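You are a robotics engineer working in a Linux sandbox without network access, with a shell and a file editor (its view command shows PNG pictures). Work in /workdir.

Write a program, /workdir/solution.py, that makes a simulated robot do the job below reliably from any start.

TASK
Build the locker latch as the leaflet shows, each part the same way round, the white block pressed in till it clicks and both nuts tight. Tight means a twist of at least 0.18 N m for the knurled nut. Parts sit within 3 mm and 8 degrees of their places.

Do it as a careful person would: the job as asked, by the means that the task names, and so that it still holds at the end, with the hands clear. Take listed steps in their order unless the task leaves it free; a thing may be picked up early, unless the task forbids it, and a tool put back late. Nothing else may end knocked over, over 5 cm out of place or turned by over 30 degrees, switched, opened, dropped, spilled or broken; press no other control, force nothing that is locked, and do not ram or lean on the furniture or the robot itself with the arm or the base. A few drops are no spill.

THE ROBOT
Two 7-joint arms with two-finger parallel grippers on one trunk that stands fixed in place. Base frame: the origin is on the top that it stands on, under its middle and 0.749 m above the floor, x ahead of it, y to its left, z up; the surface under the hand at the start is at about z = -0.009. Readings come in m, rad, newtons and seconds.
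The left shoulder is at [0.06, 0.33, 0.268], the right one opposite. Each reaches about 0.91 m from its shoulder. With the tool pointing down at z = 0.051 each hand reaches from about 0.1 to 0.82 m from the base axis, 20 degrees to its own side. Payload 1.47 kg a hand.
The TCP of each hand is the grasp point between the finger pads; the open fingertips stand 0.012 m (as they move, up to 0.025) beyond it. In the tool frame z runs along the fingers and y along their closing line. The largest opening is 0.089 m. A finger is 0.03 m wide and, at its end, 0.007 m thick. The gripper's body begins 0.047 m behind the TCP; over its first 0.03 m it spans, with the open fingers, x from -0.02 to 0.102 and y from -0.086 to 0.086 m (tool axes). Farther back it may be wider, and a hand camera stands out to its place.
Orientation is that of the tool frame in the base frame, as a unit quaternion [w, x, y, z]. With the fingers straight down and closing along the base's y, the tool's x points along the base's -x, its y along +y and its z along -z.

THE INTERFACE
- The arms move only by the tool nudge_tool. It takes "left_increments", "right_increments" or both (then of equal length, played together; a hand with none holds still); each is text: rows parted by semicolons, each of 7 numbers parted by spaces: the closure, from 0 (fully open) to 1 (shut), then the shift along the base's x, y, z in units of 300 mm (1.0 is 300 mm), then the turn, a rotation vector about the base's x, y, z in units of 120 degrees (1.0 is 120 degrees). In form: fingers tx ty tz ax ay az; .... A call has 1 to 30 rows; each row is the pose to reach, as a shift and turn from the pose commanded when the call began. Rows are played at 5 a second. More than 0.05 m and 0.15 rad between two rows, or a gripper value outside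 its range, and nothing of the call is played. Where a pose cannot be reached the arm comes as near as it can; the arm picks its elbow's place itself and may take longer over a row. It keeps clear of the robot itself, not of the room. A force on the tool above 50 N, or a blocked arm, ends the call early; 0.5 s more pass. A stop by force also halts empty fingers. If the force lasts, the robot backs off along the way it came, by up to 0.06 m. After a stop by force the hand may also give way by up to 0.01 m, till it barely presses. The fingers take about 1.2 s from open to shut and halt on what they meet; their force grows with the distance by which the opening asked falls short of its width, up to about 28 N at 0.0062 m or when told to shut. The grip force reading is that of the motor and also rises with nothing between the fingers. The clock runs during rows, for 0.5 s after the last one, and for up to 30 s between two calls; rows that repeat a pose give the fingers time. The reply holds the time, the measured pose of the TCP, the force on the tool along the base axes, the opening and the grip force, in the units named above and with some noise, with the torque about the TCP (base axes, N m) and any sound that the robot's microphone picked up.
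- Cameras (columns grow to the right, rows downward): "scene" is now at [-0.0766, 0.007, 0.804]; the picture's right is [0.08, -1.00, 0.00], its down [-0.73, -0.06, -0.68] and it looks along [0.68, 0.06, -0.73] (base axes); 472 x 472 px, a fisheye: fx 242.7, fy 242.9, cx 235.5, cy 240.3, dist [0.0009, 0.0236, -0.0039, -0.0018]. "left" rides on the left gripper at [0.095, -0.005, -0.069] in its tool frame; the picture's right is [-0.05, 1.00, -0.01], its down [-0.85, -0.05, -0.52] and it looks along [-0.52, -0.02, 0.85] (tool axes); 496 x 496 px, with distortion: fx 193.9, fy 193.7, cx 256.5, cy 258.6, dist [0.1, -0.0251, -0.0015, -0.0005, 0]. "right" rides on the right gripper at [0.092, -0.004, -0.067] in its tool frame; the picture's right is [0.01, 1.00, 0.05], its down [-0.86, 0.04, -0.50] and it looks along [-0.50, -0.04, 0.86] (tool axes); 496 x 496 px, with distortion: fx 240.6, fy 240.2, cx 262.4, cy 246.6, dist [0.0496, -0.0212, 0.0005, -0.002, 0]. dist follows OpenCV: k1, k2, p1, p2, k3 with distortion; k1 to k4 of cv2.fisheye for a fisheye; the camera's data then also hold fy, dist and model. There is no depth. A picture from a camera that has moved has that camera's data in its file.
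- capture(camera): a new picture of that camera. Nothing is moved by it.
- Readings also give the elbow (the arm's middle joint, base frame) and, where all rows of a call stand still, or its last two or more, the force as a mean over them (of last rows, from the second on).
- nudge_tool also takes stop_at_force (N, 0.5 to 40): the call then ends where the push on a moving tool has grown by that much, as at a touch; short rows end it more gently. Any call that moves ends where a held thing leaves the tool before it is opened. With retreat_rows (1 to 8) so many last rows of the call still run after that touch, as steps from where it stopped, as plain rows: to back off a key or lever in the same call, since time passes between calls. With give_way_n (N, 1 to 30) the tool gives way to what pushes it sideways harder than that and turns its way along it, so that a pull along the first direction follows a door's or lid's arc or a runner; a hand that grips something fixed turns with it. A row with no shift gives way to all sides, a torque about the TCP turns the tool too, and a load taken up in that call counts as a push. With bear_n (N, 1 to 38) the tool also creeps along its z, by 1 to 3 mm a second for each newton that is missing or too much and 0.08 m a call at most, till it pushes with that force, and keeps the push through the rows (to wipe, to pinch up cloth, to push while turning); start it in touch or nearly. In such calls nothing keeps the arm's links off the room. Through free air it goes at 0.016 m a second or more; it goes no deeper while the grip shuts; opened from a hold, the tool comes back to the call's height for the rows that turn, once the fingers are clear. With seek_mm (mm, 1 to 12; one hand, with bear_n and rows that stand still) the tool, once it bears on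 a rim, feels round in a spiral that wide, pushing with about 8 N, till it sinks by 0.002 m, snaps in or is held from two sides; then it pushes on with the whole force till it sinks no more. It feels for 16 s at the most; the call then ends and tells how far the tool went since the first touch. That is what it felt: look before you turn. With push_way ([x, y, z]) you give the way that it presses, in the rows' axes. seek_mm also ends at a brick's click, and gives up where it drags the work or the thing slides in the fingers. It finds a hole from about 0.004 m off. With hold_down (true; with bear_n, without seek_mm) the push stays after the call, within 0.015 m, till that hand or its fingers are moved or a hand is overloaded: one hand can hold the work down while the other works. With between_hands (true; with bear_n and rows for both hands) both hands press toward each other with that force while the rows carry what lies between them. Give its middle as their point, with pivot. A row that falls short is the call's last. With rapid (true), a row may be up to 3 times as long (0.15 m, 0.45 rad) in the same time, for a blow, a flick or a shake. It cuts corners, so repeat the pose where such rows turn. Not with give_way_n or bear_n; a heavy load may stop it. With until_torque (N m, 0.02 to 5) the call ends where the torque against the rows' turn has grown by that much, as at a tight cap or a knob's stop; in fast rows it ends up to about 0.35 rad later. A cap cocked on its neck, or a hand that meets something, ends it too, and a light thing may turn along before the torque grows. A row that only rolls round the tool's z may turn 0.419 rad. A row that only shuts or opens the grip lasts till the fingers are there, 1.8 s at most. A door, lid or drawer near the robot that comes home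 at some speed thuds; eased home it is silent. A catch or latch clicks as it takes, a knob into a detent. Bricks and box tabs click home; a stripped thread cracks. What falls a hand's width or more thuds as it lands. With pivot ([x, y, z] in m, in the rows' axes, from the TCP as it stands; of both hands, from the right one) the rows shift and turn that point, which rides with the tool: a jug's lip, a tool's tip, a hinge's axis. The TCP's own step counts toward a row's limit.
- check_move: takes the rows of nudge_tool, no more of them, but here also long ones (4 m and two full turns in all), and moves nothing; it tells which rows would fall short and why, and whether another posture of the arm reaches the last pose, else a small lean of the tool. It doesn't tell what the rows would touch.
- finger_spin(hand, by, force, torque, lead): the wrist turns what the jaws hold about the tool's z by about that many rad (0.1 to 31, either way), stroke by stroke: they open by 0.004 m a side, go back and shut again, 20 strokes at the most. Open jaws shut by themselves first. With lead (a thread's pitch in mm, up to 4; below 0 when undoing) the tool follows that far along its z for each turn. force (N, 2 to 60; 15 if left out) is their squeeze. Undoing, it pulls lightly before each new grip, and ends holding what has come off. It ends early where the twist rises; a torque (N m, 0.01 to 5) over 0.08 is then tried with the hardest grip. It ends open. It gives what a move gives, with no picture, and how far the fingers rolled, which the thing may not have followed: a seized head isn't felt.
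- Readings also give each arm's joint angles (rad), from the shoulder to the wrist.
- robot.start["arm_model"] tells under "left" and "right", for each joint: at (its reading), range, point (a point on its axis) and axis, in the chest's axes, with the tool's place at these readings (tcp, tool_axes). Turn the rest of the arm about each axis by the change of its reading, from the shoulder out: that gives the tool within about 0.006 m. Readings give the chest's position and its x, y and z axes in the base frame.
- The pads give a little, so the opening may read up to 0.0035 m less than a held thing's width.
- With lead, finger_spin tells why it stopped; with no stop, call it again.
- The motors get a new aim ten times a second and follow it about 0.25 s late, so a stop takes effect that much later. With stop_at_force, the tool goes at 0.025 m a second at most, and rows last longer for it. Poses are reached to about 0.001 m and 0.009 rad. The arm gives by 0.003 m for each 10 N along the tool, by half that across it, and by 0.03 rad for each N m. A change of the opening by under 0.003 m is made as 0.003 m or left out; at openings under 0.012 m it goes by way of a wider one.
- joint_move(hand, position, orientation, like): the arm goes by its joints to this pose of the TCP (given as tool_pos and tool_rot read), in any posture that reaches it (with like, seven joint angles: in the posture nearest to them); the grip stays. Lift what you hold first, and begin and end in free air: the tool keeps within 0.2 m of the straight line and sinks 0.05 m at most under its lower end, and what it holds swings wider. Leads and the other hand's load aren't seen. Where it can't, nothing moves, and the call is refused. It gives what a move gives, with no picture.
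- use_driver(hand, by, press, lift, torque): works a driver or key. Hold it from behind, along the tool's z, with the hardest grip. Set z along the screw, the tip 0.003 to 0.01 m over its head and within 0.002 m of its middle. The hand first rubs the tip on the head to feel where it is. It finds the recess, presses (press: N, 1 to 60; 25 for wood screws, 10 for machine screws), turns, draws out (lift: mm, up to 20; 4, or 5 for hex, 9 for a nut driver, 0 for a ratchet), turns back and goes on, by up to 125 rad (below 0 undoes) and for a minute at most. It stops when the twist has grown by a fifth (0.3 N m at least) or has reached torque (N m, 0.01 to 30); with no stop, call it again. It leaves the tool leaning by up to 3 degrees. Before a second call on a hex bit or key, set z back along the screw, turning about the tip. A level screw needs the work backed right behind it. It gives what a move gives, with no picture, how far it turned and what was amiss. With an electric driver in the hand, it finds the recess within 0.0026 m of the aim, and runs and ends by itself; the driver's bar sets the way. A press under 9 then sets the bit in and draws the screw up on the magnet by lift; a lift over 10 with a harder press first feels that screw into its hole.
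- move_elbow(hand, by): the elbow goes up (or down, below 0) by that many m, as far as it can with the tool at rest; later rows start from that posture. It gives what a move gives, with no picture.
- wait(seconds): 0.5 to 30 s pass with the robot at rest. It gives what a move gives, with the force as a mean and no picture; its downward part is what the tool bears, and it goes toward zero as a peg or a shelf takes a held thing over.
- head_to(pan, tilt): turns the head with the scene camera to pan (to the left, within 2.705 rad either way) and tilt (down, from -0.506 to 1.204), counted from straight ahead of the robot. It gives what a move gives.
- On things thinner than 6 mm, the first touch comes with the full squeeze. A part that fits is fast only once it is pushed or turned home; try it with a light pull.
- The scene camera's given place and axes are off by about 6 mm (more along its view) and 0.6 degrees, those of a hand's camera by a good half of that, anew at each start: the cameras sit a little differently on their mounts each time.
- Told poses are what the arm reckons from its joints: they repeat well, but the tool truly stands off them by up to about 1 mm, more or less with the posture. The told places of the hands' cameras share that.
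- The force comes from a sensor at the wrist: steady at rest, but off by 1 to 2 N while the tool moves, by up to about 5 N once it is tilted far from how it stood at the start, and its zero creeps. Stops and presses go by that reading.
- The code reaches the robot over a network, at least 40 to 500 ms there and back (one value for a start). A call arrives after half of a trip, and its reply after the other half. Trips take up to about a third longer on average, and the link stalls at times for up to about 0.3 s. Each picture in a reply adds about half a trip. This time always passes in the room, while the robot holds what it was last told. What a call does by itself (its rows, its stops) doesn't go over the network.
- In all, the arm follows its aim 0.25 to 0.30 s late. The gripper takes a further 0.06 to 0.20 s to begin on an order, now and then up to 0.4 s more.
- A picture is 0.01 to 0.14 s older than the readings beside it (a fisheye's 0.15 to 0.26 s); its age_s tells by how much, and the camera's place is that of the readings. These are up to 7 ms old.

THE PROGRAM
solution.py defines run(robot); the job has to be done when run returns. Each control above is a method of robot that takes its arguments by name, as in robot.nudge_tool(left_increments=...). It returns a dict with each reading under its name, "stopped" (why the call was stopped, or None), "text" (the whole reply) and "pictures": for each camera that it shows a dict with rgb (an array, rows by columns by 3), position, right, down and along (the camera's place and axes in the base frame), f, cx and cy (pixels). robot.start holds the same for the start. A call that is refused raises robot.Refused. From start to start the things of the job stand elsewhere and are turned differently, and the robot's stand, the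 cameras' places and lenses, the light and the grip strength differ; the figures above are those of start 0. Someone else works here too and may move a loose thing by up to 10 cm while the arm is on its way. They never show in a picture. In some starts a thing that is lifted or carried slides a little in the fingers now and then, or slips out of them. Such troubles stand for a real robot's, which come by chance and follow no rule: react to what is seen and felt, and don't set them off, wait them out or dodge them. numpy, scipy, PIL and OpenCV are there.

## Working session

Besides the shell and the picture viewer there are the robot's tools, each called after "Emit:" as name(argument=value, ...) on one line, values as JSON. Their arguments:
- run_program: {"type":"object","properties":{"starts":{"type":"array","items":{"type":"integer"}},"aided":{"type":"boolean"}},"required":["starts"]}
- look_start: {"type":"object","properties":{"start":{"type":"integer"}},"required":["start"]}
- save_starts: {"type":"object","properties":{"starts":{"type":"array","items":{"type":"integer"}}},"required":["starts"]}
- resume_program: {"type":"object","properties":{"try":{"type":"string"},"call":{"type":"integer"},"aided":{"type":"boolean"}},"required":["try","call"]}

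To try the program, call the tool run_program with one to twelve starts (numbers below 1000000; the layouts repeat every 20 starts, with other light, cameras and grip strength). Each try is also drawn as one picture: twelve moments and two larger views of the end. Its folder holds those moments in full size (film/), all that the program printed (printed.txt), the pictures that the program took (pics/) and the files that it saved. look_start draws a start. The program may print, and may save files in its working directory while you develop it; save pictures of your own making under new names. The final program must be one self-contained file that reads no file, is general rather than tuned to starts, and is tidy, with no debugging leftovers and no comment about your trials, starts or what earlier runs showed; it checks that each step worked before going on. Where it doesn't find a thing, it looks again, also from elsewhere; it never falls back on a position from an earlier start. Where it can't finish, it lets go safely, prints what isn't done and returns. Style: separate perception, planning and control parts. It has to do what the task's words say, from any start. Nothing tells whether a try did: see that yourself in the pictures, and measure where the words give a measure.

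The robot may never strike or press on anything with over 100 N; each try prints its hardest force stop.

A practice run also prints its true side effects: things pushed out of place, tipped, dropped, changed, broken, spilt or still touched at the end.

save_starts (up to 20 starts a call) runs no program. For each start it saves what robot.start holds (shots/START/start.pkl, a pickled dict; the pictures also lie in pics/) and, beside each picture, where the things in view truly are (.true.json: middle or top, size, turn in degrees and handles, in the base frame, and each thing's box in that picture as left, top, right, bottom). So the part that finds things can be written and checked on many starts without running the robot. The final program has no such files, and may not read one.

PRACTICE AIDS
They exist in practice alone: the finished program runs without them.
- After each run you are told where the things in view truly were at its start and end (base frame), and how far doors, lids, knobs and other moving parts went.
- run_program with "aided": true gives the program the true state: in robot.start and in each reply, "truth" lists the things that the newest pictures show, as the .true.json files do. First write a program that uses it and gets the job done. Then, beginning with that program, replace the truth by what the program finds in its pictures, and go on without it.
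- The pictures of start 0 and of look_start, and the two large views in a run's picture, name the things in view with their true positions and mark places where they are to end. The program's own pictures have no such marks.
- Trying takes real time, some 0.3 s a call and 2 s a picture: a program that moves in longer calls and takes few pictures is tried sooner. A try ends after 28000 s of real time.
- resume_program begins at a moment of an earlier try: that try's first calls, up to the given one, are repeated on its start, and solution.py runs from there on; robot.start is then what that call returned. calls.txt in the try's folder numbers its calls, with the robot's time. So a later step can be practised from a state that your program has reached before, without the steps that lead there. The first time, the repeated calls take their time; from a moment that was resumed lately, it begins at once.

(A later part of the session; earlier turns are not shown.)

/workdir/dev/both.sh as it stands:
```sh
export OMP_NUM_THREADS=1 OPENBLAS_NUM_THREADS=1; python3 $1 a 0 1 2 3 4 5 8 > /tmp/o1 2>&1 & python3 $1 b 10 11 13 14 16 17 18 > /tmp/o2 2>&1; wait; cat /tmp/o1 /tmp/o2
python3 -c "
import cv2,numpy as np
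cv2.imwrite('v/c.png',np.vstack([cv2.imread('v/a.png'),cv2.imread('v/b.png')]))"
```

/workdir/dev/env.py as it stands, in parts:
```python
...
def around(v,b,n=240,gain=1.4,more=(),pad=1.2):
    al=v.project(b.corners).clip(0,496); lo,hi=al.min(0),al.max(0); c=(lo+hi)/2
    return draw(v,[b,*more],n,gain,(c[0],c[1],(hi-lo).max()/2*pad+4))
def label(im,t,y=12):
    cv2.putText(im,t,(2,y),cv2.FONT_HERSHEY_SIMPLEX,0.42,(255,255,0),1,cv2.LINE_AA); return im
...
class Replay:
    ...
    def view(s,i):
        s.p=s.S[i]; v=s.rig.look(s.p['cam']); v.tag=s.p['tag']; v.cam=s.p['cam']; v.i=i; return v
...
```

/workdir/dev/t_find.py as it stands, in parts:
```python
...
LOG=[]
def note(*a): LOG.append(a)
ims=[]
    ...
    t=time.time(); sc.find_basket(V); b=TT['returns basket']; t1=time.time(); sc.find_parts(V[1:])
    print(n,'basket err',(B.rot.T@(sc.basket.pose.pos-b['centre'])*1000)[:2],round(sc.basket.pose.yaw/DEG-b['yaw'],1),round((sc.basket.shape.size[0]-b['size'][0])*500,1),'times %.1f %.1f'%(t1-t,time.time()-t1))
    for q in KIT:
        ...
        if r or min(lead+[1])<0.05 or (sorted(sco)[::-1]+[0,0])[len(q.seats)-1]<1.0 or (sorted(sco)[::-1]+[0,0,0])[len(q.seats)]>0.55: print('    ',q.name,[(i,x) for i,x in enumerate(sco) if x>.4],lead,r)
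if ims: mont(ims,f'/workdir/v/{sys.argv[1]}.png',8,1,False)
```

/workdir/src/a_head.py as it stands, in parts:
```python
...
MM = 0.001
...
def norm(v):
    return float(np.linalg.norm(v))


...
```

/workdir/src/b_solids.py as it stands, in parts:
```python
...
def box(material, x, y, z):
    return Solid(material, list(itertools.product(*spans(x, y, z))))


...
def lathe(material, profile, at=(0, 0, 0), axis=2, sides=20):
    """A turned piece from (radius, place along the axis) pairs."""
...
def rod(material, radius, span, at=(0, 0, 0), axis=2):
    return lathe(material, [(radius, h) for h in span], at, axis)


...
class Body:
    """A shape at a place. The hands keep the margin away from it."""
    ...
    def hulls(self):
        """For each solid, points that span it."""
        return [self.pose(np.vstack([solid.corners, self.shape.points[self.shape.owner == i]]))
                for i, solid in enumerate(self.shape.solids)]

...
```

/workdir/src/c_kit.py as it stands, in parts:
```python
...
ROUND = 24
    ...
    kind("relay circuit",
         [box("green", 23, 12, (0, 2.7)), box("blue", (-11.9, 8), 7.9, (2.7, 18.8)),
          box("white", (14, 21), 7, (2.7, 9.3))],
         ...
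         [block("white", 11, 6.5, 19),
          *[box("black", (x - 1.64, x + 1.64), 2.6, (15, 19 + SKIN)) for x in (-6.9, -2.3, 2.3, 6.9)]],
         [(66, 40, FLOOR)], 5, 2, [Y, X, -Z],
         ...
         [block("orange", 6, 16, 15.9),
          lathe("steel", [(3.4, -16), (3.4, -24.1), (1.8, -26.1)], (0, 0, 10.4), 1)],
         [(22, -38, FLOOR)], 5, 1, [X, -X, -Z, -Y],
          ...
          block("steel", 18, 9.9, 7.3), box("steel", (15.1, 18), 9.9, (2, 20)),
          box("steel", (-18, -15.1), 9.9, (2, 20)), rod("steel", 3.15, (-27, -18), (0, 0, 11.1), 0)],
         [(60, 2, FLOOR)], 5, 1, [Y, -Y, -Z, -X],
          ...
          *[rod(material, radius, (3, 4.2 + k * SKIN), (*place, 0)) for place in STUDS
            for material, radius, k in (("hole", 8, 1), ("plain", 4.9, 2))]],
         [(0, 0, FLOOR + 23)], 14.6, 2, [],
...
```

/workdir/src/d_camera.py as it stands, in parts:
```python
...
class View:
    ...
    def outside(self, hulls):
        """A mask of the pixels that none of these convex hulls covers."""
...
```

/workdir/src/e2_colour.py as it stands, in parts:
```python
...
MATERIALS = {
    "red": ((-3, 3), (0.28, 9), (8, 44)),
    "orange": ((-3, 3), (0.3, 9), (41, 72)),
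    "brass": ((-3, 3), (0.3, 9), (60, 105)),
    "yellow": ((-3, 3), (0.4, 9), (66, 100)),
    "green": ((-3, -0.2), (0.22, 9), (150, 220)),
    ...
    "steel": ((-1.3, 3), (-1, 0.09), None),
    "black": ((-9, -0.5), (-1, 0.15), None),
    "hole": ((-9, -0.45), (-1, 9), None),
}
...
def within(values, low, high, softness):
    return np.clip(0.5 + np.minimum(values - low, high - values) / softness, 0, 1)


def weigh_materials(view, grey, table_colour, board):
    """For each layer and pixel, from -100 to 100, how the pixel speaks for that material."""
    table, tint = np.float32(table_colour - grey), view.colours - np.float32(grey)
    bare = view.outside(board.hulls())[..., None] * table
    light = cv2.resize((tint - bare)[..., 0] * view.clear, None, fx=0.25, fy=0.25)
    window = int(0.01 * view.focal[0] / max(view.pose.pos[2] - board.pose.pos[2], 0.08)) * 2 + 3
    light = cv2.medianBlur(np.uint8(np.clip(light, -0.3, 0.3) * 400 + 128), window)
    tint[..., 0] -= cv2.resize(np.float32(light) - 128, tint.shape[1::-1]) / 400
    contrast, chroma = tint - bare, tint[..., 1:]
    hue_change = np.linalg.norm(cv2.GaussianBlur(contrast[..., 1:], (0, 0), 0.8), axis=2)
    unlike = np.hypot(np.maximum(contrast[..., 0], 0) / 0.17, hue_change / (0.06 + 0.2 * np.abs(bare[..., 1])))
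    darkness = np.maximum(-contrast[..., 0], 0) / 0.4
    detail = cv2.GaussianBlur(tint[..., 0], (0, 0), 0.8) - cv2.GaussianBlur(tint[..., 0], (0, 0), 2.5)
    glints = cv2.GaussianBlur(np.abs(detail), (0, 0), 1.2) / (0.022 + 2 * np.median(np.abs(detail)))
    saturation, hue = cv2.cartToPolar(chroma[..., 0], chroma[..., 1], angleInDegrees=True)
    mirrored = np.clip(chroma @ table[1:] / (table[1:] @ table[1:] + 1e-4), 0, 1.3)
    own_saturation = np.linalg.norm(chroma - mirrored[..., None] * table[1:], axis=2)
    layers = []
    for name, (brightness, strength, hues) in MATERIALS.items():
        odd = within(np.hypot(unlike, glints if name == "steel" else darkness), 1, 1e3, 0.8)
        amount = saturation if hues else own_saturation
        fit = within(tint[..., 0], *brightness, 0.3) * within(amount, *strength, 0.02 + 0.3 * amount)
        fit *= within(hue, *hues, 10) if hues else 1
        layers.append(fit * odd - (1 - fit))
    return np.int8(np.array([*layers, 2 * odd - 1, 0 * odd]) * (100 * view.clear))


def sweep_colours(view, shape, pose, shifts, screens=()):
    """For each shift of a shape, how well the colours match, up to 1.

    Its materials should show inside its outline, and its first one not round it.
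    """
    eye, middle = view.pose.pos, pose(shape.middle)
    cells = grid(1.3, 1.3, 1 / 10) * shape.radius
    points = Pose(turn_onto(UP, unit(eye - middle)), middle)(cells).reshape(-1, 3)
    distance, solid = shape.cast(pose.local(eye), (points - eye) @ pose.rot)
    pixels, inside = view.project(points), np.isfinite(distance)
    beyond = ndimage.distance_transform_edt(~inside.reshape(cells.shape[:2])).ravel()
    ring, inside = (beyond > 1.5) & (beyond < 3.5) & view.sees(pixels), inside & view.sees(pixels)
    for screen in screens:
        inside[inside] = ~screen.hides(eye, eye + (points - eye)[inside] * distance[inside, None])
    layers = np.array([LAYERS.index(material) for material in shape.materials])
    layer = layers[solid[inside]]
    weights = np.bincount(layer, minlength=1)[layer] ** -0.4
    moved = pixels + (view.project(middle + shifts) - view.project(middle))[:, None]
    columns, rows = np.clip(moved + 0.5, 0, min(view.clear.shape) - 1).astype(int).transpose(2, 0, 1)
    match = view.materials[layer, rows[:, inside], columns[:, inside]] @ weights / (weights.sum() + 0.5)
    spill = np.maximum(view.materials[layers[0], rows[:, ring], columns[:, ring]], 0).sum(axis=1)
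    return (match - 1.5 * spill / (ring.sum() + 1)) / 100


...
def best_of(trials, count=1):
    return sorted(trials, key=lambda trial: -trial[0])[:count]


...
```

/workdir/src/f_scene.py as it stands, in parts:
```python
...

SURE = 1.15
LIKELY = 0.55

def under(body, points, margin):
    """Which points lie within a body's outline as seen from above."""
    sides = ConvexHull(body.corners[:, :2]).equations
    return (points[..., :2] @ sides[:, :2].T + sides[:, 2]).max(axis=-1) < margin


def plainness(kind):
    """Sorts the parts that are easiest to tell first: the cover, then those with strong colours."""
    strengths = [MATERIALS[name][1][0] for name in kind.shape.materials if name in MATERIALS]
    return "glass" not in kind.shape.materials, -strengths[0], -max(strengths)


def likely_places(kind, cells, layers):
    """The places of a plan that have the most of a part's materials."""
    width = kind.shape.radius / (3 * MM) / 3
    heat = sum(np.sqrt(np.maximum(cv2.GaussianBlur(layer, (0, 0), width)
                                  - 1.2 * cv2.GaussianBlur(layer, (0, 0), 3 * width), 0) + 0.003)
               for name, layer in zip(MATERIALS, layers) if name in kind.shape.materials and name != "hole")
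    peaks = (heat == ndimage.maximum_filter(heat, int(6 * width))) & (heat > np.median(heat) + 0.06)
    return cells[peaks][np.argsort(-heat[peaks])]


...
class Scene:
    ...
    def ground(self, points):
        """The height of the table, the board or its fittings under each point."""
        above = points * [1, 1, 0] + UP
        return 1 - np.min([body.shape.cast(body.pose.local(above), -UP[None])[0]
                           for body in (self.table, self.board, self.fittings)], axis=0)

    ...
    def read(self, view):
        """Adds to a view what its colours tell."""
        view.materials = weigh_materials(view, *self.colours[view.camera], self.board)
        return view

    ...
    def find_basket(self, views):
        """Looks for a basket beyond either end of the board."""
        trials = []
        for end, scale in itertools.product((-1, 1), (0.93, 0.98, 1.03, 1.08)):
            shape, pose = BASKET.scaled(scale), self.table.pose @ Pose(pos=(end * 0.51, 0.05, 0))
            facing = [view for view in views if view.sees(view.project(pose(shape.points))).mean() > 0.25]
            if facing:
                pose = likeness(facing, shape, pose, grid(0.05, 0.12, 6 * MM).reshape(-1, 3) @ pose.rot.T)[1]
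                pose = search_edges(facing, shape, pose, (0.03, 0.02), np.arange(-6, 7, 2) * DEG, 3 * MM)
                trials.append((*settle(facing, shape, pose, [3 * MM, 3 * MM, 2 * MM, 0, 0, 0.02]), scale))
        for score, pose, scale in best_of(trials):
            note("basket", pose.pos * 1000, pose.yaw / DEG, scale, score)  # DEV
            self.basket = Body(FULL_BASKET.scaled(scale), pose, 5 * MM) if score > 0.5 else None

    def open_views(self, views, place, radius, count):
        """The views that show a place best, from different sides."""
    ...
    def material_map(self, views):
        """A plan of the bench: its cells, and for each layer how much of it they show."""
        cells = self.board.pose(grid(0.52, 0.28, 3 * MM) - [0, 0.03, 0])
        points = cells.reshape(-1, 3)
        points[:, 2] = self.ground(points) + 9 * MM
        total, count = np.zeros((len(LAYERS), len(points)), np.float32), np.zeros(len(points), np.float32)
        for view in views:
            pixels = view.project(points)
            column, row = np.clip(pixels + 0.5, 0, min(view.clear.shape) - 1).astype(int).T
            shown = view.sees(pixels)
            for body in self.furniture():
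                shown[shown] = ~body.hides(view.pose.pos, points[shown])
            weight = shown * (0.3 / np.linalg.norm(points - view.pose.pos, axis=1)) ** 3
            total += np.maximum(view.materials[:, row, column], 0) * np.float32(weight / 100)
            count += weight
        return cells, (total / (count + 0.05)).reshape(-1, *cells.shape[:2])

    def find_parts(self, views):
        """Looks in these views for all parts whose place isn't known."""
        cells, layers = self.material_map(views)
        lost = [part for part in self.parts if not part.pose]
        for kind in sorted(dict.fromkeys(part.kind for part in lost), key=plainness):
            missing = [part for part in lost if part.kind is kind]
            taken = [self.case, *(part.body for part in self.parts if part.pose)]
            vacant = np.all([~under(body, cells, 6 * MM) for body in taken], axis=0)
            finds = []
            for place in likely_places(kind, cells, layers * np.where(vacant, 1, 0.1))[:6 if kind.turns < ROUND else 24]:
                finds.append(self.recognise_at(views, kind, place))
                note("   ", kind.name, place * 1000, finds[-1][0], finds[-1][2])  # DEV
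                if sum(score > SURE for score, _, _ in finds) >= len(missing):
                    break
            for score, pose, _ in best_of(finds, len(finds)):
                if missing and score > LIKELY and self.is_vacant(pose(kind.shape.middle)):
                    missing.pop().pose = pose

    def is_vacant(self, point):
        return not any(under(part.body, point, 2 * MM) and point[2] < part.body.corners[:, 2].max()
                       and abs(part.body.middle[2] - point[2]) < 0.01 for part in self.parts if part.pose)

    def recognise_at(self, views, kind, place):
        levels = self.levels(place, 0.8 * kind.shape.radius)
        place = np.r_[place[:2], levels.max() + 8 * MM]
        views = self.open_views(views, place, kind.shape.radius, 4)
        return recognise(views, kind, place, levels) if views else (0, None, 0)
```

View /workdir/v/a.png

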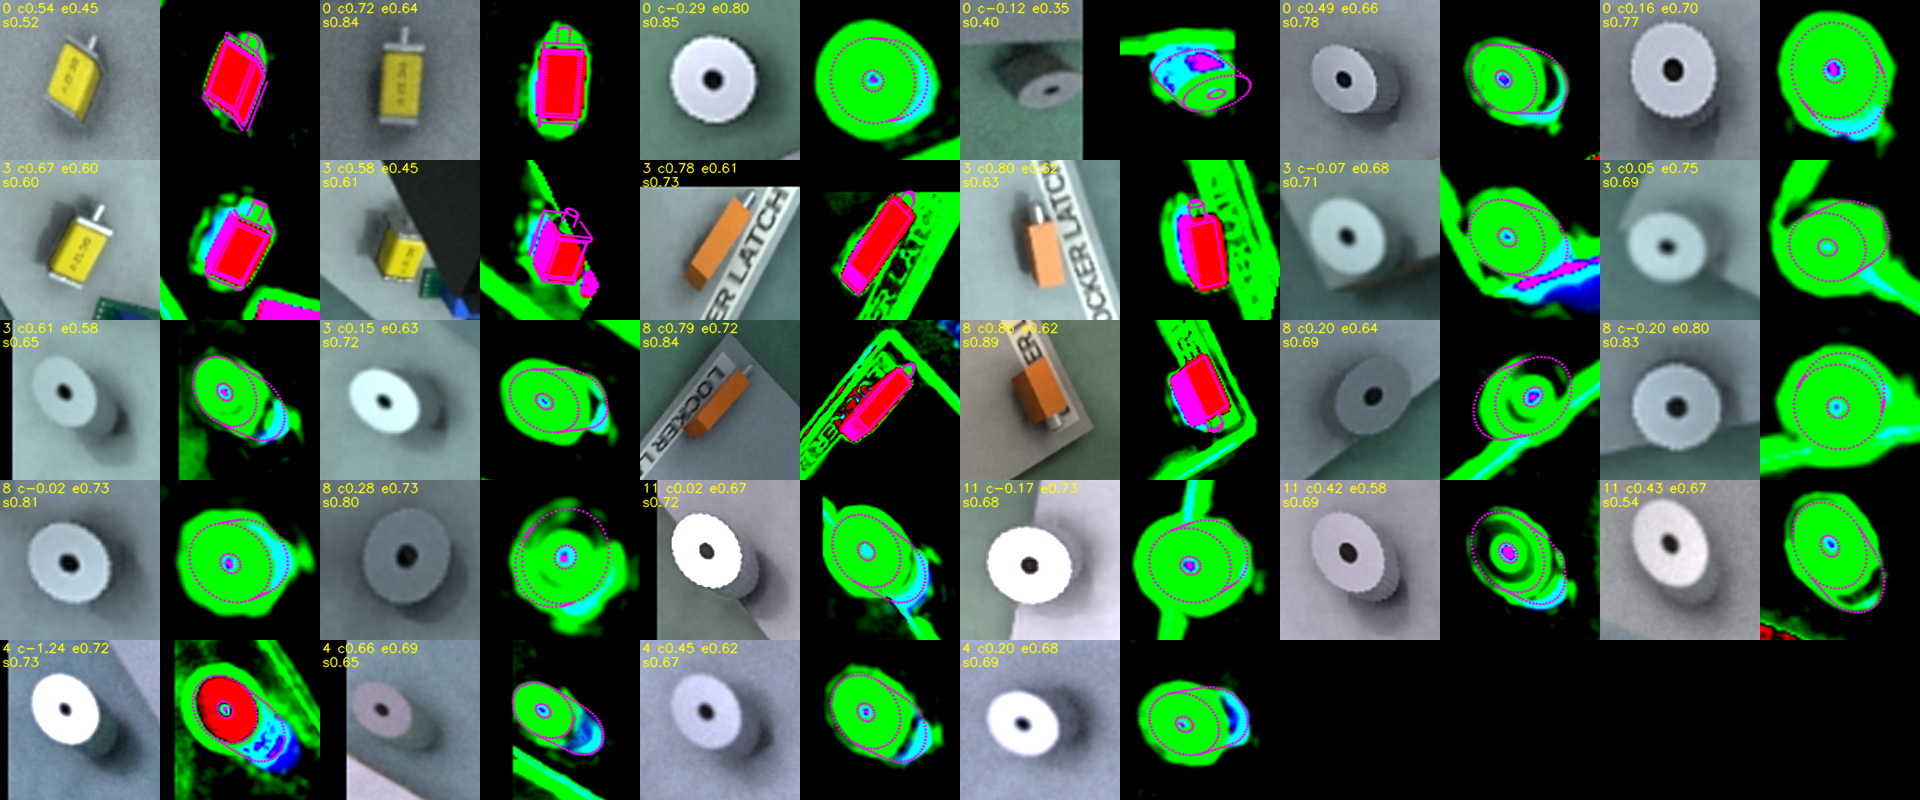

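```bash
cd /workdir && python3 - <<'E'
p='src/e2_colour.py'; s=open(p).read()
i=s.index("def weigh_materials"); j=s.index("def sweep_colours")
s=s[:i]+'''def blurred(image, width):
    return cv2.GaussianBlur(image, (0, 0), width)


def weigh_materials(view, grey, table_colour, board):
    """For each layer and pixel, from -100 to 100, how the pixel speaks for that material."""
    table, tint = np.float32(table_colour - grey), view.colours - np.float32(grey)
    tint[view.rgb.min(axis=2) > 215, 1:] = 0.02, 0.05  # glare has no colour of its own
    bare = view.outside(board.hulls())[..., None] * table
    pixels_per_mm = MM * view.focal[0] / max(view.pose.pos[2] - board.pose.pos[2], 0.08)
    light = cv2.resize((tint - bare)[..., 0] * view.clear, None, fx=0.25, fy=0.25)
    light = cv2.medianBlur(np.uint8(np.clip(light, -0.3, 0.3) * 400 + 128), int(10 * pixels_per_mm) * 2 + 3)
    tint[..., 0] -= cv2.resize(np.float32(light) - 128, tint.shape[1::-1]) / 400
    brightness, chroma, contrast = tint[..., 0], tint[..., 1:], tint - bare

    hue_change = np.linalg.norm(blurred(contrast[..., 1:], 0.8), axis=2) / (0.06 + 0.2 * np.abs(bare[..., 1]))
    odd = within(np.hypot(np.maximum(contrast[..., 0] / 0.15, -contrast[..., 0] / 0.4), hue_change), 1, 1e3, 0.8)
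    unshaded = within(np.hypot(np.maximum(contrast[..., 0], 0) / 0.12, hue_change), 1, 1e3, 1.2)
    peak = cv2.morphologyEx(brightness, cv2.MORPH_TOPHAT, np.ones((int(3 * pixels_per_mm) * 2 + 3,) * 2))
    glint = cv2.dilate(within(blurred(peak, 0.8), 0.22, 9, 0.25), np.ones((int(pixels_per_mm) * 2 + 1,) * 2))
    signs = {"steel": 0.15 * odd + 0.55 * unshaded, "chrome": 1.6 * glint - 0.6, "hole": 1}

    saturation, hue = cv2.cartToPolar(chroma[..., 0], chroma[..., 1], angleInDegrees=True)
    mirrored = np.clip(chroma @ table[1:] / (table[1:] @ table[1:] + 1e-4), 0, 1.3)
    own_saturation = np.linalg.norm(chroma - mirrored[..., None] * table[1:], axis=2)
    layers = []
    for name, (shades, strengths, hues) in MATERIALS.items():
        amount = saturation if hues else own_saturation
        fit = within(brightness, *shades, 0.3) * within(amount, *strengths, 0.02 + 0.3 * amount)
        fit *= within(hue, *hues, 10) if hues else 1
        layers.append(fit * signs.get(name, odd) - (1 - fit))
    return np.int8(np.array([*layers, 2 * odd - 1, 0 * odd]) * (100 * view.clear))


'''+s[j:]
s=s.replace('''    "black": ((-9''','''    "chrome": ((-2, 3), (-1, 0.2), None),
    "black": ((-9''').replace('"hole": ((-9, -0.45)','"hole": ((-9, -0.35)').replace("** -0.4","** -0.6")
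open(p,'w').write(s)
p='src/c_kit.py'; s=open(p).read()
s=s.replace('lathe("steel", [(3.4','lathe("chrome", [(3.4').replace('rod("steel", 3.15','rod("chrome", 3.15')
open(p,'w').write(s)
p='src/f_scene.py'; s=open(p).read()
i=s.index("    def find_parts"); j=s.index("    def is_vacant")
s=s[:i]+'''    def find_parts(self, views):
        """Looks in these views for all parts whose place isn't known."""
        cells, layers = self.material_map(views)
        finds = []
        for kind in sorted(dict.fromkeys(part.kind for part in self.lost()), key=plainness):
            taken = [self.case, *(part.body for part in self.parts if part.pose)]
            vacant = np.all([~under(body, cells, 6 * MM) for body in taken], axis=0)
            for place in likely_places(kind, cells, layers * np.where(vacant, 1, 0.1)):
                score, pose, _ = self.recognise_at(views, kind, place)
                note("   ", kind.name, place * 1000, score, _)  # DEV
                finds.append((score, kind, pose))
                self.adopt(finds[-1:], SURE)
                if not self.lost(kind):
                    break
        self.adopt(finds, LIKELY)

    def lost(self, kind=None):
        return [part for part in self.parts if not part.pose and kind in (None, part.kind)]

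    def adopt(self, finds, least):
        """Gives lost parts the best of these finds."""
        for score, kind, pose in best_of(finds, len(finds)):
            if score > least and self.lost(kind) and self.is_vacant(pose(kind.shape.middle)):
                self.lost(kind)[0].pose = pose

'''+s[j:]
s=s.replace("""if name in kind.shape.materials and name != "hole")""","""if name in kind.shape.materials)""")
s=s.replace("""    return cells[peaks][np.argsort(-heat[peaks])]
""","""    return cells[peaks][np.argsort(-heat[peaks])][:5 if kind.turns < ROUND else 25]
""")
s=s.replace("""    heat = sum(np.sqrt(np.maximum(cv2.GaussianBlur(layer, (0, 0), width)
                                  - 1.2 * cv2.GaussianBlur(layer, (0, 0), 3 * width), 0) + 0.003)
""","""    heat = sum(np.sqrt(np.maximum(blurred(layer, width) - 1.2 * blurred(layer, 3 * width), 0) + 0.003)
               * (1 if name == kind.shape.materials[0] or MATERIALS[name][2] else 0.3)
""")
s=s.replace("if score > 0.5 else None","if score > 0.2 else None")
open(p,'w').write(s)
p='dev/t_find.py'; s=open(p).read()
s=s.replace("'times %.1f %.1f'","[round(a[-1],2) for a in LOG if a[0]=='basket'],'times %.1f %.1f'")
open(p,'w').write(s)
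E
bash dev/both.sh dev/t_find.py
```

```text
0 basket err [ 2.5  -1.02] -0.4 -1.3 [np.float64(0.71)] times 2.0 28.5
     knurled nut [(0, 0.89), (1, 0.47)] [0.38] ['err 132.6 0 tilt 0/0']
1 basket err [-3.11 -2.6 ] 1.4 1.7 [np.float64(0.89)] times 1.8 31.7
     door ejector [(0, 1.17)] [0.21] ['err 0.6 180 tilt 90/90']
     solenoid [(0, 0.89), (4, 0.44)] [0.03] []
     brass bush [(0, 1.26), (1, 1.15), (2, 0.59), (3, 0.41), (4, 0.43), (13, 0.41)] [0.3, 0.45, 0.09] []
     knurled nut [(1, 0.89), (23, 0.41)] [0.19] ['err 138.5 0 tilt 0/0']
2 basket err [-7.93 -6.24] 0.4 6.1 [np.float64(0.72)] times 1.9 41.0
     solenoid [(0, 0.93), (1, 0.45)] [0.12] []
     spacer [(0, 1.38), (1, 0.58), (4, 0.65), (5, 0.64), (6, 0.62), (7, 1.01), (13, 1.0), (14, 0.41), (15, 0.65), (17, 0.42), (18, 0.65), (19, 0.62), (22, 0.58), (24, 0.61)] [1.38, 0.58, 0.65, 0.64, 0.13, 0.24, 0.28, 0.65, 0.65, 0.62, 0.58, 0.61] []
     knurled nut [(0, 0.44)] [] ['MISSING', 'MISSING']
3 basket err [0.33 1.78] -0.4 -2.8 [np.float64(0.73)] times 1.8 34.9
     door ejector [(0, 1.23)] [0.04] []
     solenoid [(0, 0.87), (1, 0.42), (3, 0.44), (4, 0.41)] [0.07] []
     spacer [(0, 1.42), (1, 0.63), (2, 0.94), (3, 0.42), (4, 0.55), (6, 0.59), (19, 0.76)] [0.3, 0.63, 0.34, 0.02, 0.76] []
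     knurled nut [(2, 0.82), (16, 0.86)] [0.39, 0.45] []
4 basket err [8.39 1.32] 0.0 -6.4 [np.float64(0.69)] times 2.0 30.7
     relay circuit [(0, 0.97)] [0.49] []
     solenoid [(0, 0.92), (3, 0.43)] [0.15] []
     spacer [(0, 1.34), (1, 0.84), (2, 1.34)] [0.75, 0.08, 0.61] []
     knurled nut [(2, 0.6), (3, 0.92), (11, 0.45), (12, 0.71)] [0.02, 0.44, 0.35] []
5 basket err [-1.18  4.87] -0.3 -1.3 [np.float64(0.91)] times 1.9 42.3
     door sensor [(0, 1.1), (3, 0.74), (4, 0.85)] [0.27, 0.17, 0.21] []
     terminal block [(0, 1.3)] [0.24] ['err 0.1 180 tilt 89/90']
     solenoid [(0, 1.01), (4, 0.73)] [0.11, 0.26] []
     brass bush [(0, 1.12), (1, 1.11), (2, 0.64)] [0.29, 0.31, 0.04] []
     spacer [(0, 1.18), (1, 0.68), (2, 0.77), (3, 0.93), (4, 1.26)] [0.19, 0.68, 0.77, 0.93, 0.41] []
     knurled nut [(0, 0.74), (20, 0.43), (21, 0.41)] [0.74] ['err 5.3 70 tilt 89/48', 'err 121.2 90 tilt 89/0']
8 basket err [-0.64  1.1 ] -0.2 0.2 [np.float64(0.56)] times 1.8 23.1
     door sensor [(0, 1.27)] [0.09] ['err 1.6 90 tilt 90/0']
     door ejector [(0, 1.22)] [0.05] ['err 1.3 180 tilt 179/0']
     knurled nut [(24, 0.43)] [] ['MISSING', 'MISSING']
10 basket err [11.88  2.8 ] 0.5 -10.3 [np.float64(0.83)] times 1.1 37.5
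     terminal block [(0, 1.41)] [0.0] []
     solenoid [(0, 0.84), (1, 0.43)] [0.15] []
     spacer [(0, 1.31), (1, 1.04), (2, 0.71), (3, 0.66), (4, 0.69), (5, 0.8), (6, 0.79), (9, 0.78), (10, 0.59), (13, 0.68), (14, 0.42), (16, 0.43), (20, 0.83)] [0.68, 0.26, 0.71, 0.66, 0.0, 0.13, 0.06, 0.78, 0.21, 0.68, 0.17] []
     knurled nut [(0, 1.01), (1, 0.41), (2, 0.41)] [0.45] ['err 186.6 0 tilt 0/0']
11 basket err [-5.6   0.51] -0.2 3.6 [np.float64(0.64)] times 2.1 37.6
     door sensor [(0, 0.93), (2, 0.43), (4, 0.69)] [0.08, 0.09] []
     brass bush [(0, 1.12), (1, 1.28), (7, 0.79)] [0.44, 0.29, 0.31] ['err 5.6 139 tilt 101/99']
     knurled nut [(8, 1.06), (13, 0.74), (24, 0.55)] [0.68, 0.4] []
13 basket err [7.72 7.11] 0.0 -7.3 [np.float64(0.76)] times 1.9 46.9
     door sensor [(0, 0.83), (1, 0.55), (2, 0.89)] [0.01, 0.04] ['err 1.7 179 tilt 89/0']
     terminal block [(0, 1.28)] [0.21] ['err 1.1 173 tilt 90/90']
     solenoid [(0, 0.9), (1, 0.43)] [0.08] []
     spacer [(0, 1.15), (1, 0.74), (2, 1.31), (3, 0.5), (5, 0.44), (6, 0.45), (7, 0.83), (13, 0.45), (14, 0.41), (19, 0.74)] [0.28, 0.19, 0.56, 0.05, 0.74] []
     latch cover [(0, 0.98)] [0.31] []
     knurled nut [(10, 0.56), (12, 0.44), (17, 0.83)] [0.04, 0.53] ['err 79.1 0 tilt 0/0']
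14 basket err [1.75 0.09] -0.3 -1.0 [np.float64(0.63)] times 1.9 34.4
     relay circuit [(0, 1.14)] [0.43] ['err 4.6 16 tilt 21/22']
     solenoid [(0, 0.98)] [0.07] []
     knurled nut [(1, 0.62)] [0.21] ['err 186.2 0 tilt 0/0']
16 basket err [-0.2  10.93] -0.1 -1.2 [np.float64(0.38)] times 2.0 31.4
     door sensor [(1, 1.11), (2, 0.59), (3, 0.64), (4, 0.47)] [0.11, 0.11, 0.04] []
     terminal block [(0, 1.26)] [0.18] ['err 1.1 179 tilt 90/90']
     solenoid [(3, 0.6)] [0.05] ['err 64.0 178 tilt 170/37']
     latch pawl [(0, 1.38)] [0.36] ['err 4.8 13 tilt 16/17']
     knurled nut [(21, 0.41)] [] ['MISSING', 'MISSING']
17 basket err [10.8   4.49] 0.4 -11.2 [np.float64(0.86)] times 1.7 37.0
     terminal block [(0, 1.37)] [0.1] ['err 11.0 1 tilt 89/90']
     door ejector [(0, 0.9)] [0.08] []
     solenoid [(0, 0.9)] [0.11] []
     brass bush [(0, 1.34), (1, 1.07), (2, 0.6)] [0.39, 0.11, 0.18] []
     knurled nut [(0, 0.41), (10, 0.71), (13, 0.42), (24, 0.87)] [0.18, 0.45] []
18 basket err [ 7.38 -7.81] 0.2 -5.2 [np.float64(0.9)] times 1.9 32.5
     door sensor [(0, 1.23)] [0.13] ['err 1.7 90 tilt 89/0']
     terminal block [(0, 1.31)] [0.07] ['err 0.7 179 tilt 89/90']
     brass bush [(0, 0.94), (1, 1.16), (2, 0.76)] [0.24, 0.33, 0.05] []
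     knurled nut [(1, 0.59), (20, 0.81)] [0.1, 0.81] ['err 4.3 2 tilt 0/27', 'err 135.6 0 tilt 0/0']
```

```bash
cd /workdir && python3 - <<'E'
p='src/e2_colour.py'; s=open(p).read()
s=s.replace('''    signs = {"steel": 0.15 * odd + 0.55 * unshaded, "chrome": 1.6 * glint - 0.6, "hole": 1}
''','''    dot = within(dark_dots(brightness, int(5 * pixels_per_mm) * 2 + 5), 0.2, 9, 0.2)
    signs = {"steel": 0.15 * odd + 0.55 * unshaded, "chrome": 1.6 * glint - 0.6, "hole": 1.8 * dot - 0.8}
''')
s=s.replace('''def weigh_materials''','''def dark_dots(image, size):
    """How much darker each pixel is than what lies round it on all sides."""
    lines = np.ones((1, size)), np.ones((size, 1)), np.eye(size), np.eye(size)[::-1]
    return np.min([cv2.morphologyEx(image, cv2.MORPH_BLACKHAT, np.uint8(line)) for line in lines], axis=0)


def weigh_materials''')
s=s.replace('"hole": ((-9, -0.35)','"hole": ((-9, -0.1)')
s=s.replace('''    weights = np.bincount(layer, minlength=1)[layer] ** -0.6
''','''    weights = 0.8 / (len(layer) + 3) + 0.25 * (layer != layers[0]) / (np.bincount(layer, minlength=1)[layer] + 2)
''').replace(" @ weights / (weights.sum() + 0.5)"," @ weights").replace("1.5 * spill","1.3 * spill")
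s=s.replace("Its materials should show inside its outline, and its first one not round it.","Its materials should show inside its outline, and its main one not round it.\n    Each further material counts as a mark, however small it is.")
open(p,'w').write(s)
p='src/c_kit.py'; s=open(p).read()
s=s.replace('(("hole", 8, 1)','(("black", 8, 1)')
open(p,'w').write(s)
p='src/f_scene.py'; s=open(p).read()
s=s.replace("self.ground(points) + 9 * MM","self.ground(points) + 13 * MM")
s=s.replace("""               * (1 if name == kind.shape.materials[0] or MATERIALS[name][2] else 0.3)
""","""               * {"steel": 0.3, "chrome": 0, "hole": 2}.get(name, 1)
""").replace("else 25]","else 12]")
open(p,'w').write(s)
p='dev/t_find.py'; s=open(p).read()
s=s.replace("[round(a[-1],2)","[round(float(a[-1]),2)")
s=s.replace("if ims: mont","""    for a in LOG:
        if len(a)==5 and isinstance(a[1],str) and a[3]>0.7 and min(norm((p(q2.shape.middle)*1000-a[2])[:2]) for q2,p,_ in P)>25:
            q=[x.kind for x in sc.parts if x.kind.name==a[1]][0]; s_,p,_=sc.recognise_at(V[1:],q,a[2]/1000); b=Body(q.shape,p)
            for v in sc.open_views(V[1:],b.middle,0.02,1): ims.append(label(around(v,b,200,1.6,pad=2.6),f'FALSE {n} {q.name[:6]} {s_:.2f}'))
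if ims: mont""")
open(p,'w').write(s)
E
bash dev/both.sh dev/t_find.py
```

```text
0 basket err [ 2.5  -1.02] -0.4 -1.3 [0.73] times 2.0 23.8
     solenoid [(0, 1.02), (3, 0.67), (4, 0.6)] [0.23, 0.03, 0.21] []
     knurled nut [(0, 0.99), (1, 1.0)] [0.71, 0.56] []
1 basket err [ 0.95 -9.79] 1.4 -2.7 [0.93] times 1.8 29.3
     door ejector [(0, 1.07)] [0.04] ['err 0.7 180 tilt 90/90']
     solenoid [(0, 0.89), (4, 0.7)] [0.07, 0.05] []
     knurled nut [(0, 0.95), (2, 0.91)] [0.47, 0.59] []
2 basket err [-7.93 -6.24] 0.4 6.1 [0.66] times 1.9 28.1
     solenoid [(0, 0.94), (3, 1.01)] [0.15, 0.03] ['err 745.1 150 tilt 97/0']
     knurled nut [(1, 0.93), (3, 0.71)] [0.61, 0.38] []
3 basket err [0.33 1.78] -0.4 -2.8 [0.7] times 1.8 27.0
     solenoid [(0, 0.87), (3, 0.41), (4, 0.73)] [0.11, 0.13] []
     spacer [(0, 0.94), (1, 1.32)] [0.51, 0.38] []
     knurled nut [(5, 0.92), (8, 0.94)] [0.5, 0.55] []
4 basket err [8.39 1.32] 0.0 -6.4 [0.65] times 2.0 27.8
     solenoid [(0, 0.86), (3, 0.87), (4, 0.56)] [0.11, 0.2, 0.04] ['err 70.0 137 tilt 129/0']
     knurled nut [(2, 0.82), (3, 1.02)] [0.55, 0.59] []
5 basket err [-1.18  4.87] -0.3 -1.3 [0.96] times 1.8 30.7
     terminal block [(0, 1.21)] [0.1] ['err 0.1 180 tilt 89/90']
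     solenoid [(0, 1.05), (3, 0.75), (4, 0.57)] [0.18, 0.17, 0.03] []
     spacer [(0, 1.11), (1, 1.24), (2, 0.64), (7, 0.44)] [0.37, 0.55, 0.64] []
     knurled nut [(3, 0.82), (5, 0.82), (6, 0.86)] [0.59, 0.4, 0.86] ['err 23.2 41 tilt 47/48']
8 basket err [-0.64  1.1 ] -0.2 0.2 [0.58] times 1.9 28.0
     terminal block [(0, 0.7), (1, 1.2)] [0.18, 0.06] []
     door ejector [(0, 1.23)] [0.03] ['err 1.3 180 tilt 179/0']
     solenoid [(0, 1.02), (4, 0.66)] [0.08, 0.16] []
     knurled nut [(3, 0.9), (4, 0.97)] [0.66, 0.65] []
10 basket err [11.88  2.8 ] 0.5 -10.3 [0.9] times 1.1 29.2
     solenoid [(0, 0.8), (3, 0.43), (4, 0.83)] [0.18, 0.22] []
     spacer [(0, 0.97), (1, 1.21)] [0.36, 0.77] []
     knurled nut [(4, 1.08), (5, 0.84)] [0.6, 0.57] []
11 basket err [-5.6   0.51] -0.2 3.6 [0.68] times 2.2 24.9
     door sensor [(1, 0.48), (3, 0.98)] [0.16] []
     brass bush [(0, 1.28), (1, 1.12)] [0.38, 0.5] ['err 5.6 140 tilt 101/99']
     knurled nut [(1, 1.12), (7, 0.81)] [0.71, 0.51] []
13 basket err [7.72 7.11] 0.0 -7.3 [0.81] times 1.9 38.0
     door sensor [(1, 0.84), (2, 0.51), (3, 0.81)] [0.05, 0.05] []
     terminal block [(0, 1.08)] [0.19] ['err 1.4 173 tilt 89/90']
     solenoid [(0, 0.93), (1, 0.41), (3, 0.44)] [0.09] []
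     brass bush [(0, 0.77), (1, 1.52), (2, 1.49)] [0.19, 0.76, 0.9] []
     spacer [(0, 1.07), (1, 1.26), (5, 0.64)] [0.54, 0.76, 0.64] []
     knurled nut [(1, 0.93), (4, 0.81), (9, 0.41)] [0.55, 0.33] []
14 basket err [1.75 0.09] -0.3 -1.0 [0.6] times 1.9 32.8
     relay circuit [(0, 1.32)] [0.65] ['err 4.6 16 tilt 22/22']
     solenoid [(0, 0.99), (3, 0.54)] [0.11] []
     knurled nut [(5, 0.74), (6, 0.83)] [0.34, 0.51] []
16 basket err [-0.2  10.93] -0.1 -1.2 [0.39] times 1.9 24.2
     terminal block [(0, 1.28)] [0.3] ['err 1.0 180 tilt 89/90']
     solenoid [(3, 0.95)] [0.01] ['err 266.5 170 tilt 89/37']
     latch pawl [(0, 1.41)] [0.35] ['err 4.8 13 tilt 16/17']
     knurled nut [(5, 0.71), (7, 0.73)] [0.25, 0.45] []
17 basket err [10.8   4.49] 0.4 -11.2 [0.92] times 1.7 33.1
     terminal block [(0, 1.2)] [0.11] ['err 11.0 1 tilt 89/90']
     door ejector [(0, 0.91)] [0.12] []
     solenoid [(0, 0.86), (4, 0.56)] [0.1, 0.04] []
     knurled nut [(3, 0.93), (5, 0.8)] [0.46, 0.47] []
18 basket err [ 7.38 -7.81] 0.2 -5.2 [0.96] times 2.0 32.7
     door sensor [(0, 1.14), (1, 0.52), (2, 0.62)] [0.02, 0.08] []
     terminal block [(0, 1.22)] [0.05] ['err 0.7 179 tilt 89/90']
     solenoid [(0, 1.01), (3, 0.64)] [0.21, 0.18] []
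     brass bush [(0, 0.92), (1, 1.14)] [0.31, 0.32] []
     knurled nut [(5, 0.89), (9, 0.55)] [0.55, 0.11] ['err 4.3 2 tilt 0/27']
```

View /workdir/v/c.png

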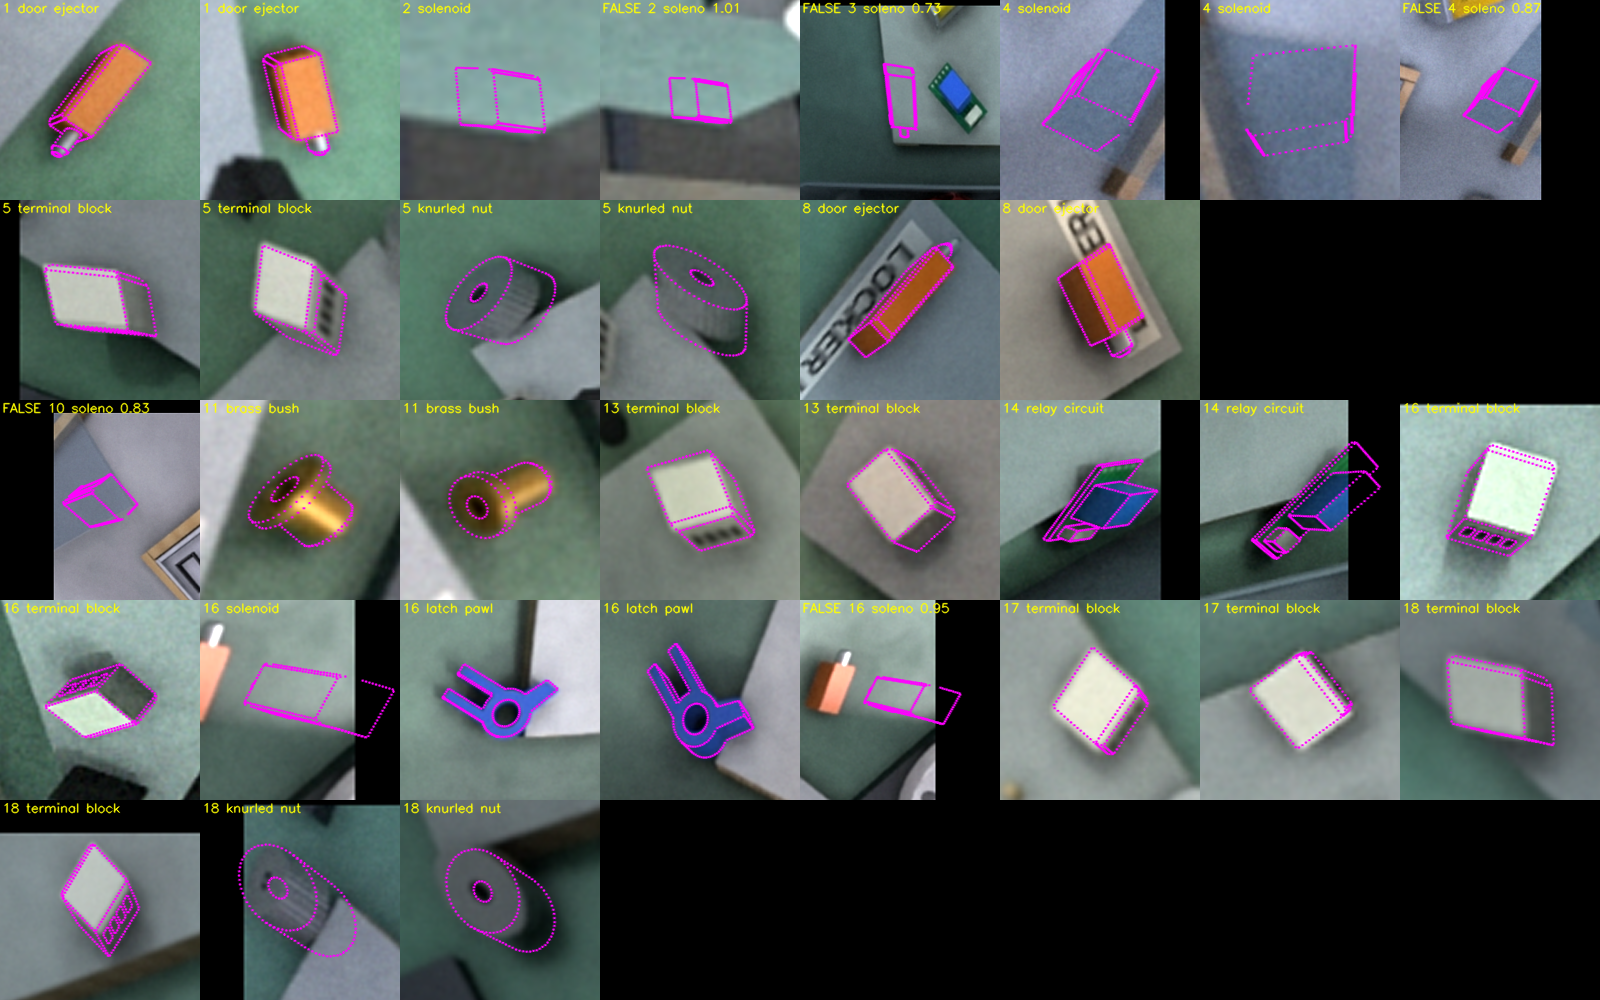

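```bash
cd /workdir && python3 - <<'E'
p='src/e2_colour.py'; s=open(p).read()
s=s.replace('''    peak = cv2.morphologyEx(brightness, cv2.MORPH_TOPHAT, np.ones((int(3 * pixels_per_mm) * 2 + 3,) * 2))
''','''    peak, dip = (cv2.morphologyEx(brightness, way, np.ones((int(3 * pixels_per_mm) * 2 + 3,) * 2))
                 for way in (cv2.MORPH_TOPHAT, cv2.MORPH_BLACKHAT))
''')
s=s.replace('''"hole": 1.8 * dot - 0.8}''','''"hole": 1.8 * dot - 0.8,
             "slot": 1.6 * within(dip, 0.15, 9, 0.15) - 0.6}''')
s=s.replace('''    "hole": ((-9, -0.1), (-1, 9), None),
''','''    "hole": ((-9, -0.1), (-1, 9), None),
    "slot": ((-9, 0.2), (-1, 0.3), None),
''')
s=s.replace('''    weights = 0.8 / (len(layer) + 3) + 0.25 * (layer != layers[0]) / (np.bincount(layer, minlength=1)[layer] + 2)
''','''    count = np.bincount(layer, minlength=1)[layer]
    weights = np.where(layer == layers[0], 0.85 / (count + 6), 0.25 / (count + 2))
''')
open(p,'w').write(s)
p='src/c_kit.py'; s=open(p).read()
s=s.replace('box("black", (x - 1.64','box("slot", (x - 1.64').replace('(("black", 8, 1)','(("slot", 8, 1)')
s=s.replace('[box("green", 23, 12, (0, 2.7)), box("blue", (-11.9, 8), 7.9, (2.7, 18.8)),','[box("blue", (-11.9, 8), 7.9, (2.7, 18.8)), box("green", 23, 12, (0, 2.7)),')
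open(p,'w').write(s)
p='src/f_scene.py'; s=open(p).read()
s=s.replace('"chrome": 0,','"chrome": 0, "slot": 0,').replace("SURE = 1.15","SURE = 0.85").replace("LIKELY = 0.55","LIKELY = 0.5").replace("else 12]","else 16]")
s=s.replace('''    strengths = [MATERIALS[name][1][0] for name in kind.shape.materials if name in MATERIALS]
    return "glass" not in kind.shape.materials, -strengths[0], -max(strengths)
''','''    main = kind.shape.materials[0]
    return main != "glass", main == "steel", -MATERIALS[main][1][0], len(kind.shape.materials)
''')
open(p,'w').write(s)
E
bash dev/both.sh dev/t_find.py
```

```text
0 basket err [ 2.5  -1.02] -0.4 -1.3 [0.91] times 2.0 14.7
     knurled nut [(0, 0.98), (1, 1.02)] [0.67, 0.55] []
1 basket err [ 0.95 -9.79] 1.4 -2.7 [1.09] times 1.8 19.3
     door ejector [(0, 1.12)] [0.04] ['err 0.7 180 tilt 90/90']
     knurled nut [(0, 0.97), (1, 0.9)] [0.5, 0.56] []
2 basket err [-7.93 -6.24] 0.4 6.1 [0.86] times 2.0 19.3
     knurled nut [(0, 0.94), (2, 0.71)] [0.61, 0.36] []
3 basket err [0.33 1.78] -0.4 -2.8 [0.84] times 1.7 16.1
     door ejector [(0, 1.3)] [0.04] []
     spacer [(0, 0.99), (1, 1.39)] [0.54, 0.38] []
     knurled nut [(2, 0.94), (5, 0.95)] [0.47, 0.55] []
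4 basket err [8.39 1.32] 0.0 -6.4 [0.82] times 2.0 17.7
     terminal block [(0, 1.31)] [0.03] []
     solenoid [(0, 1.08)] [0.18] ['err 2.6 1 tilt 0/0']
     knurled nut [(0, 0.84), (1, 1.03)] [0.54, 0.56] []
5 basket err [-1.18  4.87] -0.3 -1.3 [1.12] times 1.9 20.9
     knurled nut [(0, 0.81), (2, 0.83), (3, 0.87)] [0.57, 0.36, 0.87] ['err 23.2 41 tilt 47/48']
8 basket err [-0.64  1.1 ] -0.2 0.2 [0.76] times 1.8 17.9
     door ejector [(0, 1.31)] [0.01] ['err 1.5 180 tilt 179/0']
     knurled nut [(0, 0.88), (1, 0.96)] [0.63, 0.63] []
10 basket err [11.88  2.8 ] 0.5 -10.3 [1.06] times 1.1 21.8
     spacer [(0, 0.97), (1, 1.22)] [0.34, 0.73] []
     knurled nut [(0, 1.1), (1, 0.82)] [0.6, 0.62] []
11 basket err [1.89 0.39] -0.2 -5.2 [0.81] times 2.1 17.9
     brass bush [(0, 1.31), (1, 1.16)] [0.4, 0.51] ['err 5.6 140 tilt 101/99']
     knurled nut [(1, 1.13), (6, 0.83)] [0.68, 0.47] []
13 basket err [7.72 7.11] 0.0 -7.3 [0.99] times 1.9 23.0
     door sensor [(0, 0.88)] [0.09] []
     terminal block [(0, 1.14)] [0.05] ['err 1.4 173 tilt 89/90']
     brass bush [(0, 0.81), (1, 1.57), (2, 1.53)] [0.12, 0.77, 0.87] []
     knurled nut [(0, 0.95), (1, 0.82)] [0.55, 0.32] []
14 basket err [1.75 0.09] -0.3 -1.0 [0.8] times 2.0 19.3
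     relay circuit [(0, 1.43)] [0.36] ['err 4.7 17 tilt 22/22']
     knurled nut [(1, 0.76), (3, 0.85)] [0.32, 0.5] []
16 basket err [-0.2  10.93] -0.1 -1.2 [0.55] times 1.9 24.4
     terminal block [(0, 1.31)] [0.25] ['err 1.0 180 tilt 89/90']
     solenoid [(0, 0.44), (1, 0.66), (2, 0.53)] [0.02] ['MISSING']
     latch pawl [(0, 1.52)] [0.38] ['err 4.8 14 tilt 16/17']
     knurled nut [(4, 0.71), (6, 0.75)] [0.25, 0.42] []
17 basket err [10.8   4.49] 0.4 -11.2 [1.07] times 1.7 20.7
     terminal block [(0, 1.36)] [0.12] ['err 11.1 178 tilt 90/90']
     knurled nut [(1, 0.92), (2, 0.81)] [0.64, 0.44] []
18 basket err [ 7.38 -7.81] 0.2 -5.2 [1.13] times 1.9 18.5
     brass bush [(0, 0.95), (1, 1.17)] [0.36, 0.34] []
     knurled nut [(3, 0.89), (5, 0.58)] [0.54, 0.11] ['err 4.3 2 tilt 0/27']
```

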